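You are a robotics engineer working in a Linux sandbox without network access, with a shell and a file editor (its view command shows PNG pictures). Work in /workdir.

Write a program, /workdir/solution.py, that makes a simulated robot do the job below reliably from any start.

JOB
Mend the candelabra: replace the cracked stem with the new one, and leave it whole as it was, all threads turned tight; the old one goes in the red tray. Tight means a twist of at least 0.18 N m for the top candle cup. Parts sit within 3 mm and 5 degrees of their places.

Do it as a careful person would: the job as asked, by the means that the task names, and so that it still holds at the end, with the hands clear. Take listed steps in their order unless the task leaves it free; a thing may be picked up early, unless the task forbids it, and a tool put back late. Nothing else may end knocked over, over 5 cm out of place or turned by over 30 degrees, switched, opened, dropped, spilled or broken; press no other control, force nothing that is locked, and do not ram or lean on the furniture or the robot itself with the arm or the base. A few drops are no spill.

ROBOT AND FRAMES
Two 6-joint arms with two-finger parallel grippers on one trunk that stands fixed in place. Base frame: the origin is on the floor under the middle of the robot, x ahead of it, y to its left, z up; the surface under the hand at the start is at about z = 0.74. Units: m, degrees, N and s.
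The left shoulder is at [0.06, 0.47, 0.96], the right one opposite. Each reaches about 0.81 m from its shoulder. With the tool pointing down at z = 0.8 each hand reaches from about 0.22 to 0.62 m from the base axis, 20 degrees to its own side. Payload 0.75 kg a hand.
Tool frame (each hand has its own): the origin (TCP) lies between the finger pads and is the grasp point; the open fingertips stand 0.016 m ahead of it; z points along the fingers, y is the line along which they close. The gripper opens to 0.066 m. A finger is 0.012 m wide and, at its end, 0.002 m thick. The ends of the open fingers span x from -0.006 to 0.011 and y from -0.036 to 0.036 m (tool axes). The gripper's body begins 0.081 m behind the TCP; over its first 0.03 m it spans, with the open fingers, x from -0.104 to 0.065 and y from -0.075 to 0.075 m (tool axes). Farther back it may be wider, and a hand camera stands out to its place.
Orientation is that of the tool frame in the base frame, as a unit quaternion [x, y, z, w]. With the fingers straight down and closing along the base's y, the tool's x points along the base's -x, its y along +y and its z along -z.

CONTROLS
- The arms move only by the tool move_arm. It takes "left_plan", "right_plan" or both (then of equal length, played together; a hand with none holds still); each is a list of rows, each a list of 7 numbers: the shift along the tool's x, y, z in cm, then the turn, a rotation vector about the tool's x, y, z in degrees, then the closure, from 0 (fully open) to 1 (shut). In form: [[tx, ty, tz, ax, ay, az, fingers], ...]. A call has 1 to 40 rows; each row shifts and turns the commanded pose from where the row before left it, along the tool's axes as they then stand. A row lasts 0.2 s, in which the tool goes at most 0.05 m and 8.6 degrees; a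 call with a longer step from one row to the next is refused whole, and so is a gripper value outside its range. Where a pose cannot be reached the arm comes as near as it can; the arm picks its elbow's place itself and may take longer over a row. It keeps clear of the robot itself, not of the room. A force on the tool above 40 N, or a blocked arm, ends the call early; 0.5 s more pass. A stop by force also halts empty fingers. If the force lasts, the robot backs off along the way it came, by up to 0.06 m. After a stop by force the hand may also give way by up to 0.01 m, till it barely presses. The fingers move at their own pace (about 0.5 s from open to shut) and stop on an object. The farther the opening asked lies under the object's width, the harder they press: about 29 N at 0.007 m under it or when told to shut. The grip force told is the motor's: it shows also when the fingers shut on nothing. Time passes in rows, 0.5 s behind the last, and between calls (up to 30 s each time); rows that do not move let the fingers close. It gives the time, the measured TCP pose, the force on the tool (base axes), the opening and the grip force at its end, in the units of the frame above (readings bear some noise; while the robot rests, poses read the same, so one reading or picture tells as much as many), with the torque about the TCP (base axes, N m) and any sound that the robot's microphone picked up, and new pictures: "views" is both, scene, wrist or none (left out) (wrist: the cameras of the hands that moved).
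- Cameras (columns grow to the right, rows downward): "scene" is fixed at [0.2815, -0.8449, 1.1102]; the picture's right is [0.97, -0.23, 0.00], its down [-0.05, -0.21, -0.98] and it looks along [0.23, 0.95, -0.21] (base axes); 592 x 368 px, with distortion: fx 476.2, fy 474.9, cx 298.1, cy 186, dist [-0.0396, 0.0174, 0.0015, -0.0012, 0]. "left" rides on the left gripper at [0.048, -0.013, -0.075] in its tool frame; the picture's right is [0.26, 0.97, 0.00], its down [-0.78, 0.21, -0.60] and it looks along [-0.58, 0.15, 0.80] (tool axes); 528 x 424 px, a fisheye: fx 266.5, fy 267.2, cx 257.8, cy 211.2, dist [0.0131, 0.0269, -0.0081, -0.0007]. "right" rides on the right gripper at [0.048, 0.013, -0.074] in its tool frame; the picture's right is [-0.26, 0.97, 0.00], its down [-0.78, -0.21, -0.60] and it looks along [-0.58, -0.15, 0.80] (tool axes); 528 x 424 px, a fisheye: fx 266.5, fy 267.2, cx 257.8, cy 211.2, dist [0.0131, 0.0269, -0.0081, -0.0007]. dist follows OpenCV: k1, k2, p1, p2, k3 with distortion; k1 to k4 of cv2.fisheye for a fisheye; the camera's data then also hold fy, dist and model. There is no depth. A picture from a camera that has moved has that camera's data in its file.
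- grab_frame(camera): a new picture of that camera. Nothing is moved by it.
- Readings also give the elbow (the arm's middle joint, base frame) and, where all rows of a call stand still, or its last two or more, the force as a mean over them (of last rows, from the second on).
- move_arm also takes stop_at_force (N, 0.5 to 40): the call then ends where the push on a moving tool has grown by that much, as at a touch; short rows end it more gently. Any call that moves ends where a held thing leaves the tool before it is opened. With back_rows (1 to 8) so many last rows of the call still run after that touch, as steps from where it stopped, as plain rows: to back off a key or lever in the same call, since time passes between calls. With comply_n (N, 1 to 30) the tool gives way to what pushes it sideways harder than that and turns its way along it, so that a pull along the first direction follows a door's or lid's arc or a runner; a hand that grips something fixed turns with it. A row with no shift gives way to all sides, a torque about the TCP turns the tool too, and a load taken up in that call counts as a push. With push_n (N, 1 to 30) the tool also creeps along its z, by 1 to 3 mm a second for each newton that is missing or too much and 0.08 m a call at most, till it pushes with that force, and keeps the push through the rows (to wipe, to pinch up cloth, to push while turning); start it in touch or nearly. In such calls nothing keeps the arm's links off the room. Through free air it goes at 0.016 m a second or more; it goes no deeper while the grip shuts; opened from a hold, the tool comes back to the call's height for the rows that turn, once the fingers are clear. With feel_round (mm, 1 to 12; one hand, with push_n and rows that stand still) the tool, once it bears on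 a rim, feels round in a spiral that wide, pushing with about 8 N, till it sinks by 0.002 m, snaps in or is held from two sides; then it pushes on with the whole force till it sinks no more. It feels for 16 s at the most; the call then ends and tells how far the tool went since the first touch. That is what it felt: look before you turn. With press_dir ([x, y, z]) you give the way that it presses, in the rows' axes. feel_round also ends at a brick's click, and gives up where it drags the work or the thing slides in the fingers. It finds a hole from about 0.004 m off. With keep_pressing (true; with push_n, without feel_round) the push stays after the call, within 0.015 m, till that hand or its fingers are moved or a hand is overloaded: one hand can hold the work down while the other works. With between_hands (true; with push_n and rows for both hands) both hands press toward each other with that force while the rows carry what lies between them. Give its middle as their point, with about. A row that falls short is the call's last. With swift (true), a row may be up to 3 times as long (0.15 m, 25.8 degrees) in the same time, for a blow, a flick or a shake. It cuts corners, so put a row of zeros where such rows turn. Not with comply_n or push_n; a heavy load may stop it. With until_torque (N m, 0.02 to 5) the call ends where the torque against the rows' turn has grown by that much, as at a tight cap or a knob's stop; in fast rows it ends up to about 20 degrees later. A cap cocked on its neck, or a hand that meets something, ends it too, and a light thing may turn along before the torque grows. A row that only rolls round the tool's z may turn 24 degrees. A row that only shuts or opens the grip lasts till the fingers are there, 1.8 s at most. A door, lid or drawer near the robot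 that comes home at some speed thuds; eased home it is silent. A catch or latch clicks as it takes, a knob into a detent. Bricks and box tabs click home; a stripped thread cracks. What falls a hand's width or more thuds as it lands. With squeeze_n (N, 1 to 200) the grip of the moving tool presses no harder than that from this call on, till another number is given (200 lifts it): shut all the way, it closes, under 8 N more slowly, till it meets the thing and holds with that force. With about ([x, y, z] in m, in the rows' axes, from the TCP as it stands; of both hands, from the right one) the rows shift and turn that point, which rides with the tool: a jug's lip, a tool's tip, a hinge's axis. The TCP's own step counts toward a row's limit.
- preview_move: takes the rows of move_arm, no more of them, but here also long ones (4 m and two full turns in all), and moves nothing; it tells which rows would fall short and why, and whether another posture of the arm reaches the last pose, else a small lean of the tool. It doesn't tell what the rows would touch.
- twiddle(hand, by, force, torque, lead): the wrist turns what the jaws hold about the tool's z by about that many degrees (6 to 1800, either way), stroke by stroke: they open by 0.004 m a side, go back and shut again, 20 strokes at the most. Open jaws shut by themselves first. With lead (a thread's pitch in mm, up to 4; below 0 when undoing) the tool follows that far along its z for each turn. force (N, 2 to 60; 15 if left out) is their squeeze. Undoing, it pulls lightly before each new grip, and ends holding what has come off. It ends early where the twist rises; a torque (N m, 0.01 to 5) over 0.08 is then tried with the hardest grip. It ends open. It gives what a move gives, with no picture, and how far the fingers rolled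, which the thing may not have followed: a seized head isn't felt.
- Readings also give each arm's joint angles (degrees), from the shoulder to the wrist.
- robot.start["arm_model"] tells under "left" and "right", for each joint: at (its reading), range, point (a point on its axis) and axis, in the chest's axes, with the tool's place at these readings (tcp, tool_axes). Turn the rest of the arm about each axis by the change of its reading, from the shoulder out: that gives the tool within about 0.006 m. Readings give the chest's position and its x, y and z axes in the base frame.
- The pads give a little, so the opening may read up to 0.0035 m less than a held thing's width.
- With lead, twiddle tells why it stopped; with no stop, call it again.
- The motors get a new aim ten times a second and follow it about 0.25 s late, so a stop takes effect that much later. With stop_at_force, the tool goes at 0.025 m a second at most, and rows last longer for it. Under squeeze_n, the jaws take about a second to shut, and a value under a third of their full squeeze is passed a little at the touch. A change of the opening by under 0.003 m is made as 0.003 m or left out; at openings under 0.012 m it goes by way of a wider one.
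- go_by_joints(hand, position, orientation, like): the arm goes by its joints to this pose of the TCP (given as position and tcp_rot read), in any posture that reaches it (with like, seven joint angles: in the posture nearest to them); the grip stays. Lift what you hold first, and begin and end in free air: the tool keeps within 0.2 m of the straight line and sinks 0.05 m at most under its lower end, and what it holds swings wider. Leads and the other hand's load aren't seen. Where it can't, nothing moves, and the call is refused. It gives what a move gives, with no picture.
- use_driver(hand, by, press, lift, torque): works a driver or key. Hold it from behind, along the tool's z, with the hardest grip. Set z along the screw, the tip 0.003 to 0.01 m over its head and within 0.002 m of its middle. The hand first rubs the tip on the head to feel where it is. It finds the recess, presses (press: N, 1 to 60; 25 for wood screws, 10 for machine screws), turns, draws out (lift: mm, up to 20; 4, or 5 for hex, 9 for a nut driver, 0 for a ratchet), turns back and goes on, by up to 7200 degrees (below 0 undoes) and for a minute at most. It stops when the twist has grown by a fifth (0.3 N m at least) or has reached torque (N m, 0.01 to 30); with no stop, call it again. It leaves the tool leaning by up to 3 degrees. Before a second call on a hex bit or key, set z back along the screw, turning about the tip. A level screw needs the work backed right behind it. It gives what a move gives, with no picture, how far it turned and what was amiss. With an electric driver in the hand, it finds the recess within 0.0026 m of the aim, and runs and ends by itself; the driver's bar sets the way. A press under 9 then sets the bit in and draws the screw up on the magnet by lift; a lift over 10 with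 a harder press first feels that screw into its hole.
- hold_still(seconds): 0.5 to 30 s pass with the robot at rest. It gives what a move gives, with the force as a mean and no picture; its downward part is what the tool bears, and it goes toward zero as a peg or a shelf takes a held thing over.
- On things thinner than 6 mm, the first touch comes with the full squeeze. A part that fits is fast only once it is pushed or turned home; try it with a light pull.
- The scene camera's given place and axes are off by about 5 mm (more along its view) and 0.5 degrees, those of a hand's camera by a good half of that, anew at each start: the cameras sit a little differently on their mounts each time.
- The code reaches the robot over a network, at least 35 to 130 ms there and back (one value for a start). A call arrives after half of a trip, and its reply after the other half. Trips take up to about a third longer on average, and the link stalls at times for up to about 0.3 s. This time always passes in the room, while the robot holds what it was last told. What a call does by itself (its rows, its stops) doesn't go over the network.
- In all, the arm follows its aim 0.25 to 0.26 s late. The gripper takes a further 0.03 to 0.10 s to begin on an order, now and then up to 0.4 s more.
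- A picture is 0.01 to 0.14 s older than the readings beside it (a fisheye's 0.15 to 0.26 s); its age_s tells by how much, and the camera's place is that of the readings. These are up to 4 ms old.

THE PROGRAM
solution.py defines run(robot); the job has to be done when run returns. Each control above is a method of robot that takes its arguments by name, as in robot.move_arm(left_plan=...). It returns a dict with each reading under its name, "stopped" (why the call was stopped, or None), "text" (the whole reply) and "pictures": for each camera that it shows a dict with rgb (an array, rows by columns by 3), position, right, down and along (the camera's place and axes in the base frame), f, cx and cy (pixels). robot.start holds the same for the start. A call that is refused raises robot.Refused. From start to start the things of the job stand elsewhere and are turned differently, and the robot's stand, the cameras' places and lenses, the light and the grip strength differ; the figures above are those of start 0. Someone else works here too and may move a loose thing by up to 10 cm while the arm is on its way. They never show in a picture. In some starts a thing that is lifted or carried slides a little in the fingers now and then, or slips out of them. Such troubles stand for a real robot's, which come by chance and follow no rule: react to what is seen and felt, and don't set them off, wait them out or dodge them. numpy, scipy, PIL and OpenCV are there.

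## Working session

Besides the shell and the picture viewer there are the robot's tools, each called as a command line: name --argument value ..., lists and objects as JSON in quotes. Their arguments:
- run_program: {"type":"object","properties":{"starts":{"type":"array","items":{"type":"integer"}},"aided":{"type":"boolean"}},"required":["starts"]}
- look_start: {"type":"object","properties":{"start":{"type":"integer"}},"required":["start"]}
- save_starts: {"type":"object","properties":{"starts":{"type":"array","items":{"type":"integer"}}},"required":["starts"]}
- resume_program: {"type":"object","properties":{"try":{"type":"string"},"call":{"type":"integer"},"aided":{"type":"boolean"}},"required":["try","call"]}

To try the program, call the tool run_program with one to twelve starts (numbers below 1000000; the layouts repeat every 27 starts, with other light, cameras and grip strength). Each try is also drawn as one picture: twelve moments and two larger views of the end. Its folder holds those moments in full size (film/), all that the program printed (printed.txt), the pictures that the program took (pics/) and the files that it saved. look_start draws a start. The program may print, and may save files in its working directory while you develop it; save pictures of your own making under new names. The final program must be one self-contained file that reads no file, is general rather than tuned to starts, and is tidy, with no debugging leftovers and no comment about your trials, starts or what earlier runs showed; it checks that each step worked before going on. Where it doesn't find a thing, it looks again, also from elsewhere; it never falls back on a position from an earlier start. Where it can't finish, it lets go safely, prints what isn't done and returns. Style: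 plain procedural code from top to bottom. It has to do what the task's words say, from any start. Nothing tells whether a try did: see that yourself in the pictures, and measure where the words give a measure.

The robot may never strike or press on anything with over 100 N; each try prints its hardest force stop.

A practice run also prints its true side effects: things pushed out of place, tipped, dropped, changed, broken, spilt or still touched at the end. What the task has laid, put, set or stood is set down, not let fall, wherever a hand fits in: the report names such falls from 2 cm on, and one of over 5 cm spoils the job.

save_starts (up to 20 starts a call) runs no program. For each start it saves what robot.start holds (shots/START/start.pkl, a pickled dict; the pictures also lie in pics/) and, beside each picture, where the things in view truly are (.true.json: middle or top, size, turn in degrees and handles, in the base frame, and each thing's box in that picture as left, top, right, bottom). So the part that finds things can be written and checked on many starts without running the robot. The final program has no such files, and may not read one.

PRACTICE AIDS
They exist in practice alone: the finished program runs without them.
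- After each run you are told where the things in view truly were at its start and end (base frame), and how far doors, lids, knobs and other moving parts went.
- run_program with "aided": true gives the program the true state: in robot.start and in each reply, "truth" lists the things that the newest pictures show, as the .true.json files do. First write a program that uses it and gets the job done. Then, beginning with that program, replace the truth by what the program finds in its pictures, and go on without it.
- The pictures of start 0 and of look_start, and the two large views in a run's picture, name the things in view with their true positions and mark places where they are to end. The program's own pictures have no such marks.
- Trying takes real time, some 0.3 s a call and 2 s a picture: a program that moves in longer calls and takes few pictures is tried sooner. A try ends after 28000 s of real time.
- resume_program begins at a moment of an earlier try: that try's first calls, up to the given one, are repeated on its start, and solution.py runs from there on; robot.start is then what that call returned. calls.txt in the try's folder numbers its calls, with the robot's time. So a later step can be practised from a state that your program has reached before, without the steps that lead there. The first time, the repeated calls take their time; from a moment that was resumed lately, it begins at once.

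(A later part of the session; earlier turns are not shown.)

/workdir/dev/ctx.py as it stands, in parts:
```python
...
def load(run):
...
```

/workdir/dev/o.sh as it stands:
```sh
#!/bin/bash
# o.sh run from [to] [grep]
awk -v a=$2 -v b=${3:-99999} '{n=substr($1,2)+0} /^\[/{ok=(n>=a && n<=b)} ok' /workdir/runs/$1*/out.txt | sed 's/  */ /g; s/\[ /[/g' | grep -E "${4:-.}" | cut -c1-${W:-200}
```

```bash
cd /workdir; dev/o.sh 022 7 999 | sed -E 's/(new|collar|ball) [^;]*;//g'
```

```text
[7 846s] TRUTH  pan 453 30 909 y-4 t0; cup 452 30 933 y-140 t0
[7 846s] fit#1 l brass3 [443.6 30.7 916.5] tilt [-0.7 0.8] yaw 23 sc 0.64 sup 0.84 n 158
[8 847s] gap l 0 -> 28.3 [445.2 31.3 940.3]
[9 849s] PUSH 8 [445.1 31.2 940.1] [-47.44 45.48 42.07 -3.08 82.65 -25.8 ] F [2.23 -1.92 14.25] T [0.19 -0.1 -0.03] 28.3
[10 849s] TRUTH pan 452 30 909 y-4 t0
[11 850s] roll -22.72 lag 1.13 [445.1 31.3 939.8] F [1.8 -3.2 16.4] Tr 0.07 gap 28.0
[12 850s] roll -19.0 lag 1.41 [445.1 31. 939.8] F [5.3 -6. 16. ] Tr 0.09 gap 28.0
[13 851s] roll -14.92 lag 1.33 [444.8 31.3 939.3] F [-2.4 2.7 13.8] Tr 0.08 gap 27.7
[14 851s] TRUTH  cup 452 30 933 y-148 t0
[15 852s] roll -11.13 lag 1.55 [444.6 31.6 939.1] F [-1.6 2.7 13.1] Tr 0.11 gap 27.7
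[16 853s] roll -7.14 lag 1.55 [444.5 31.6 938.9] F [2.1 -2. 14.4] Tr 0.12 gap 27.7
[17 854s] roll -3.21 lag 1.62 [444.4 31.7 938.8] F [4.4 -4.6 16.6] Tr 0.17 gap 27.7
[18 854s] TRUTH cup 452 30 933 y-157 t0
[19 854s] roll 0.79 lag 1.62 [444.3 31.9 938.6] F [-0.2 -0.4 13.7] Tr 0.16 gap 27.4
[20 855s] roll 4.59 lag 1.82 [444.3 32. 938.6] F [3.9 -3.6 17.4] Tr 0.19 gap 27.4
[21 856s] roll 8.28 lag 2.13 [444.3 32.1 938.4] F [5.3 -4.7 16.4] Tr 0.20 gap 27.4
[22 856s] TRUTH cup 452 30 933 y-167 t0
[23 857s] roll 12.12 lag 2.29 [444.3 32.2 938.3] F [-0.7 0.7 12.7] Tr 0.25 gap 27.4
[24 857s] roll 16.3 lag 2.11 [444.3 32.3 938.2] F [-2.7 1.8 13.4] Tr 0.25 gap 27.4
[25 858s] roll 19.95 lag 2.46 [444.3 32.5 937.9] F [-1.1 0.8 13.3] Tr 0.29 gap 27.4
[26 858s] TRUTH cup 452 30 933 y-177 t0
[28 859s] roll 20.17 lag -0.22 [444.2 32.5 937.9] F [-1.5 2.3 12.5] Tr -0.05 gap 27.4
[29 861s] PUSH -8 [444.2 32.5 938.1] [-47.42 45.7 41.98 -3.1 83.18 20.11] F [0.91 -0.71 1.39] T [0.07 0.16 -0.04] 27.4
[30 862s] gap l 44.5 -> 44.5 [445. 32. 938.3]
[32 863s] roll -25.94 lag 0.35 [445.3 32. 938.4] F [1.4 -1.6 1.2] Tr 0.01 gap 44.5
[33 863s] fit#2 l brass3 [444.5 30.8 916.1] tilt [-0.5 0.5] yaw -24 sc 0.64 sup 0.76 n 163
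[34 864s] gap l 0 -> 28.0 [445. 31.4 938.5]
[35 866s] PUSH 8 [445. 31.5 938.1] [-47.46 45.58 42.25 -3.01 82.57 -25.91] F [3.02 -3.27 15.25] T [0.26 -0.14 -0.01] 28.0
[36 866s] TRUTH foot 452 31 833 y-4 t0; piece 453 31 870 y-3 t0;  cup 452 31 933 y-177 t0
[37 867s] roll -23.12 lag 1.53 [444.4 31.7 937.7] F [-2.1 0.6 13.3] Tr 0.11 gap 27.7
[38 868s] roll -19.6 lag 2.01 [444.3 31.8 937.2] F [4.6 -3.9 14.7] Tr 0.24 gap 27.4
[39 868s] roll -16.34 lag 2.75 [444.1 31.9 936.9] F [-2.4 3.5 12.4] Tr 0.32 gap 27.4
[40 868s] TRUTH  cup 452 31 933 y-179 t0
[41 869s] roll -12.25 lag 2.66 [443.9 32.1 936.8] F [-3.2 2.5 11.8] Tr 0.31 gap 27.4
[42 870s] roll -8.68 lag 3.09 [443.9 32.1 936.6] F [2.6 -2.8 14.4] Tr 0.40 gap 27.4
[43 871s] roll -4.85 lag 3.26 [443.8 32.3 936.2] F [0.5 -1.6 13.8] Tr 0.41 gap 27.4
[44 871s] TRUTH pan 452 30 909 y-5 t0; cup 452 31 933 y174 t0
[45 872s] roll 0.31 lag 2.1 [443.8 32.9 932.1] F [-3. 2.4 7.7] Tr 0.28 gap 25.8
[46 873s] roll 3.68 lag 2.73 [444.1 32.9 931.6] F [3.6 -3.8 14.2] Tr 0.33 gap 25.8
[47 874s] roll 8.02 lag 2.39 [444. 33.1 930.9] F [3.1 -4. 12.6] Tr 0.26 gap 25.5
[48 874s] TRUTH   cup 452 31 933 y170 t0
[49 874s] roll 11.6 lag 2.81 [444. 33.3 931. ] F [-2.9 2.5 7.7] Tr 0.27 gap 25.5
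[50 875s] roll 15.57 lag 2.84 [444.3 33.3 930.9] F [3.9 -2.9 13.6] Tr 0.36 gap 25.5
[51 876s] roll 18.88 lag 3.53 [444.2 33.3 930.9] F [2.4 -2. 11. ] Tr 0.47 gap 25.5
[52 876s] TRUTH piece 453 31 870 y-4 t0; cup 452 31 933 y160 t0
[53 876s] TRUTH new 452 30 800 y-100 t0
[54 877s] roll 19.0 lag -0.12 [444.2 33.3 930.9] F [3.9 -3.7 11.7] Tr -0.12 gap 25.5
[55 879s] PUSH -8 [444.3 33.5 931.2] [-47.22 46.32 42.1 -3.46 83.18 18.52] F [2.32 -1.89 1.29] T [0.13 0.73 -0.02] 25.5
[56 880s] gap l 44.5 -> 44.5 [445. 32. 935.5]
[57 880s] TRUTH piece 453 31 870 y-3 t0
[58 881s] roll -25.61 lag 0.02 [444.4 30.7 935.6] F [2. -1.8 0.2] Tr 0.03 gap 44.5
[59 881s] fit#3 l brass3 [448. 28.4 911. ] tilt [-0.6 -0. ] yaw -68 sc 0.59 sup 0.47 n 126
[60 882s] mv l 1 [449.9 26.4 942.5] err [0.7 -2.2 7.4] q [-3. 83. -26.] F [-1.3 1.5 -1.2] gap 44.5
[61 883s] mv l 1 [449.3 27.2 939.2] err [0.6 -1. 4. ] q [-3. 83. -26.] F [0.3 0.3 -0.4] gap 44.5
[62 884s] mv l 1 [449.4 29.4 936.1] err [0.8 0.8 1. ] q [-3. 83. -26.] F [1.6 -1.7 -0.3] gap 44.5
[63 885s] gap l 0 -> 26.9 [449.3 29.1 936.2]
[64 887s] PUSH 8 [449.5 29. 936. ] [-47.23 46.88 40.27 -3.18 82.87 -26.02] F [4.47 -4.76 12.74] T [0.16 0.07 -0.01] 26.9
[66 888s] roll -23.17 lag 1.59 [448.8 28.8 934.8] F [3.6 -5.6 10. ] Tr 0.17 gap 26.3
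[67 888s] roll -20.32 lag 2.73 [448. 28.7 933.9] F [0. -1.8 9.2] Tr 0.35 gap 26.0
[68 889s] roll -16.92 lag 3.34 [446.7 28.9 933.4] F [-3.6 2.6 8. ] Tr 0.40 gap 26.0
[69 889s] TRUTH foot 450 31 833 y-7 t0;   piece 451 31 870 y-6 t0;  pan 450 30 909 y-7 t0; cup 450 31 933 y158 t0
[70 890s] roll -12.11 lag 2.52 [446.4 28.7 932.4] F [-2. 2.7 6.9] Tr 0.33 gap 25.8
[71 891s] roll -8.71 lag 3.12 [445.9 28.9 932. ] F [-4.7 3.5 6.6] Tr 0.35 gap 25.8
[72 892s] roll -4.32 lag 2.73 [445.6 28.8 931.4] F [0.5 -2.8 10.6] Tr 0.30 gap 25.5
[73 892s] TRUTH  cup 450 31 933 y157 t0
[74 892s] roll -0.14 lag 2.56 [445.7 28.3 930.9] F [-0.8 -0.8 7.5] Tr 0.24 gap 25.2
[75 893s] roll 4.17 lag 2.24 [445.8 27.6 930.9] F [5.2 -5.5 10.7] Tr 0.24 gap 25.2
[76 894s] roll 7.79 lag 2.62 [445.5 27.4 930.9] F [-0.7 -0.3 6.4] Tr 0.29 gap 24.9
[77 894s] TRUTH piece 450 31 870 y-6 t0; cup 450 31 933 y154 t0
[78 895s] roll 11.38 lag 3.03 [445.4 26.8 931.2] F [1.9 -5.3 6.8] Tr 0.36 gap 24.9
[79 896s] roll 15.0 lag 3.41 [444.4 26.5 931.2] F [-2.3 -0.3 5.4] Tr 0.45 gap 24.9
[80 897s] roll 18.69 lag 3.72 [443.2 24.3 931.2] F [3.7 -6.2 9.7] Tr 0.45 gap 24.9
[81 897s] TRUTH foot 448 29 833 y-10 t0;   piece 449 29 870 y-10 t0;  pan 448 28 909 y-11 t0; cup 448 29 933 y146 t0
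[83 897s] roll 17.98 lag 0.7 [443.4 25. 930.9] F [-2.3 1.9 4.9] Tr 0.07 gap 24.9
[84 899s] PUSH -8 [443.4 25.3 931.2] [-47.69 47.4 40.16 -3.85 83.24 17.7 ] F [-4.29 2.67 -3.31] T [-0.46 0.25 0.06] 24.9
[85 900s] gap l 44.5 -> 44.8 [448.3 28.1 933.6]
[86 900s] TRUTH foot 449 30 833 y-9 t0;   piece 449 30 870 y-8 t0;  pan 449 29 909 y-10 t0; cup 449 30 933 y147 t0
[87 902s] mv l 2 [448.1 26.6 1008.9] err [-0.2 -1.5 8.9] q [-3. 80. 18.] F [1.1 -0.3 -0.7] gap 44.8
```

```bash
cd /workdir
cat dev/t2.py; python3 - <<'E'
import pickle,glob
for d in sorted(glob.glob('/workdir/runs/*')):
    try: L=pickle.load(open(d+'/log.pkl','rb'))
    except Exception as e: print(d,'-'); continue
    g=[e[2].get('left_gripper_force',0) for e in L if isinstance(e,tuple) and e[2].get('left_finger_gap',0)>.01]
    print(d,len(L),max(g) if g else 0, sum(e[0]=='grab_frame' for e in L if isinstance(e,tuple)))
E
```

```text
import pickle, glob, json
for f in ('a_arm','b_vision','c_survey'): exec(open('src/%s.py'%f).read())
ims=[]; M=[]
_bp=best_place
def best_place(job,m):
    M.append(int(min(99,1000*np.min(m,axis=0).max()))); return _bp(job,[x+0.0 for x in m]) if M[-1]>-15 else GRID.reshape(-1,3)[np.min(m,axis=0).argmax()]
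for s in range(27):
    T={}
    for f in glob.glob('shots/%d/pics/*.true.json'%s):
        j=json.load(open(f)); j=j if isinstance(j,list) else j.get('things')
        for t in j: T[t['name']]=t
    job=new_job(Record(start=pickle.load(open('shots/%d/start.pkl'%s,'rb'))))
    P=lambda n,d: at_height(T[n]['centre'] if n in T else d,TABLE)
    job.foot=P('candelabra foot',None); job.new.pos=P('new stem',(.48,.28)); job.branches.rot=rot_z(T['candelabra foot']['yaw']*DEG)
    tray=P('red tray',(.5,-.12)); ring=P('cedar ring',P('tub',(.567,job.new.pos[1]+.2))+(-.232,.025,0)); dx=ring[0]-.335; br=P('brush',(.37,tray[1]-.25))
    X,Y=GRID[...,0],GRID[...,1]
    bare=(X>.205+dx)&(X<.67+dx)&(Y<ring[1]-.095)&(Y>br[1]+.08)&~((X>.47+dx)&(Y>ring[1]-.145))&~((X>.47+dx)&(Y<br[1]+.15))&(norm(GRID-job.foot)>.06)&(norm(GRID-job.new.pos)>.02)&(abs(GRID-tray).max(-1)>.063)
    job.room,job.headroom=[cv2.distanceTransform(m.astype(np.uint8),cv2.DIST_L2,5)*CELL for m in (bare,bare|(X<.21+dx))]
    M.clear(); plan_places(job)
    print(s,M,int(1000*clearance(hand_discs(job.left,job.foot,LOW_HAND),[(job.new.pos,.026)])),end=' | ')
    im=cv2.resize(np.dstack([bare*110]*3).astype(np.uint8),None,fx=2,fy=2)
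    def dr(ds,c):
        for p,r in ds: cv2.circle(im,tuple(int(v) for v in (2*(p-GRID[0,0])/CELL)[1::-1]),int(2*r/CELL),c,1)
    dr(hand_discs(job.left,job.relay,LOW_HAND)+[(job.relay,.026)],(255,100,0)); dr(hand_discs(job.left,job.foot,LOW_HAND),(255,0,255)); dr(part_discs(job.branches,job.foot,job.branches.rot[:,0]),(0,0,255))
    for p in job.parts[2:]: dr(part_discs(p,p.place,unit((p.place-job.left.shoulder)*FLAT)),(0,255,255))
    ims.append(im[::-1,::-1][30:270,70:390])
ims.append(ims[0]*0)
cv2.imwrite('dev/m.png',cv2.resize(np.vstack([np.hstack(ims[i:i+7]) for i in range(0,28,7)]),None,fx=.65,fy=.65,interpolation=cv2.INTER_AREA))
/workdir/runs/003_start1 70 0.2 0
/workdir/runs/004_start1 -
/workdir/runs/004_start2 -
/workdir/runs/005_start2 84 0.3 0
/workdir/runs/006_start11 62 0.2 11
/workdir/runs/007_start11 60 31.1 26
/workdir/runs/008_start11 75 0.2 37
/workdir/runs/009_start11 60 0.2 30
/workdir/runs/010_start11 64 31.1 27
/workdir/runs/011_start11 115 31.7 35
/workdir/runs/013_start27 15 0.2 7
/workdir/runs/013_start29 15 0.1 7
/workdir/runs/013_start30 15 0.1 7
/workdir/runs/013_start40 3 0.0 1
/workdir/runs/013_start43 15 0.1 7
/workdir/runs/013_start44 15 0.2 7
/workdir/runs/014_start29 142 33.6 32
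/workdir/runs/015_start29 46 31.8 15
/workdir/runs/016_start29 184 33.6 38
/workdir/runs/017_start29 70 33.4 13
/workdir/runs/018_start29 160 33.7 31
/workdir/runs/019_start29 137 33.8 34
/workdir/runs/020_start29 19 33.3 3
/workdir/runs/021_start29 59 33.8 17
/workdir/runs/022_start29 88 33.6 25
```

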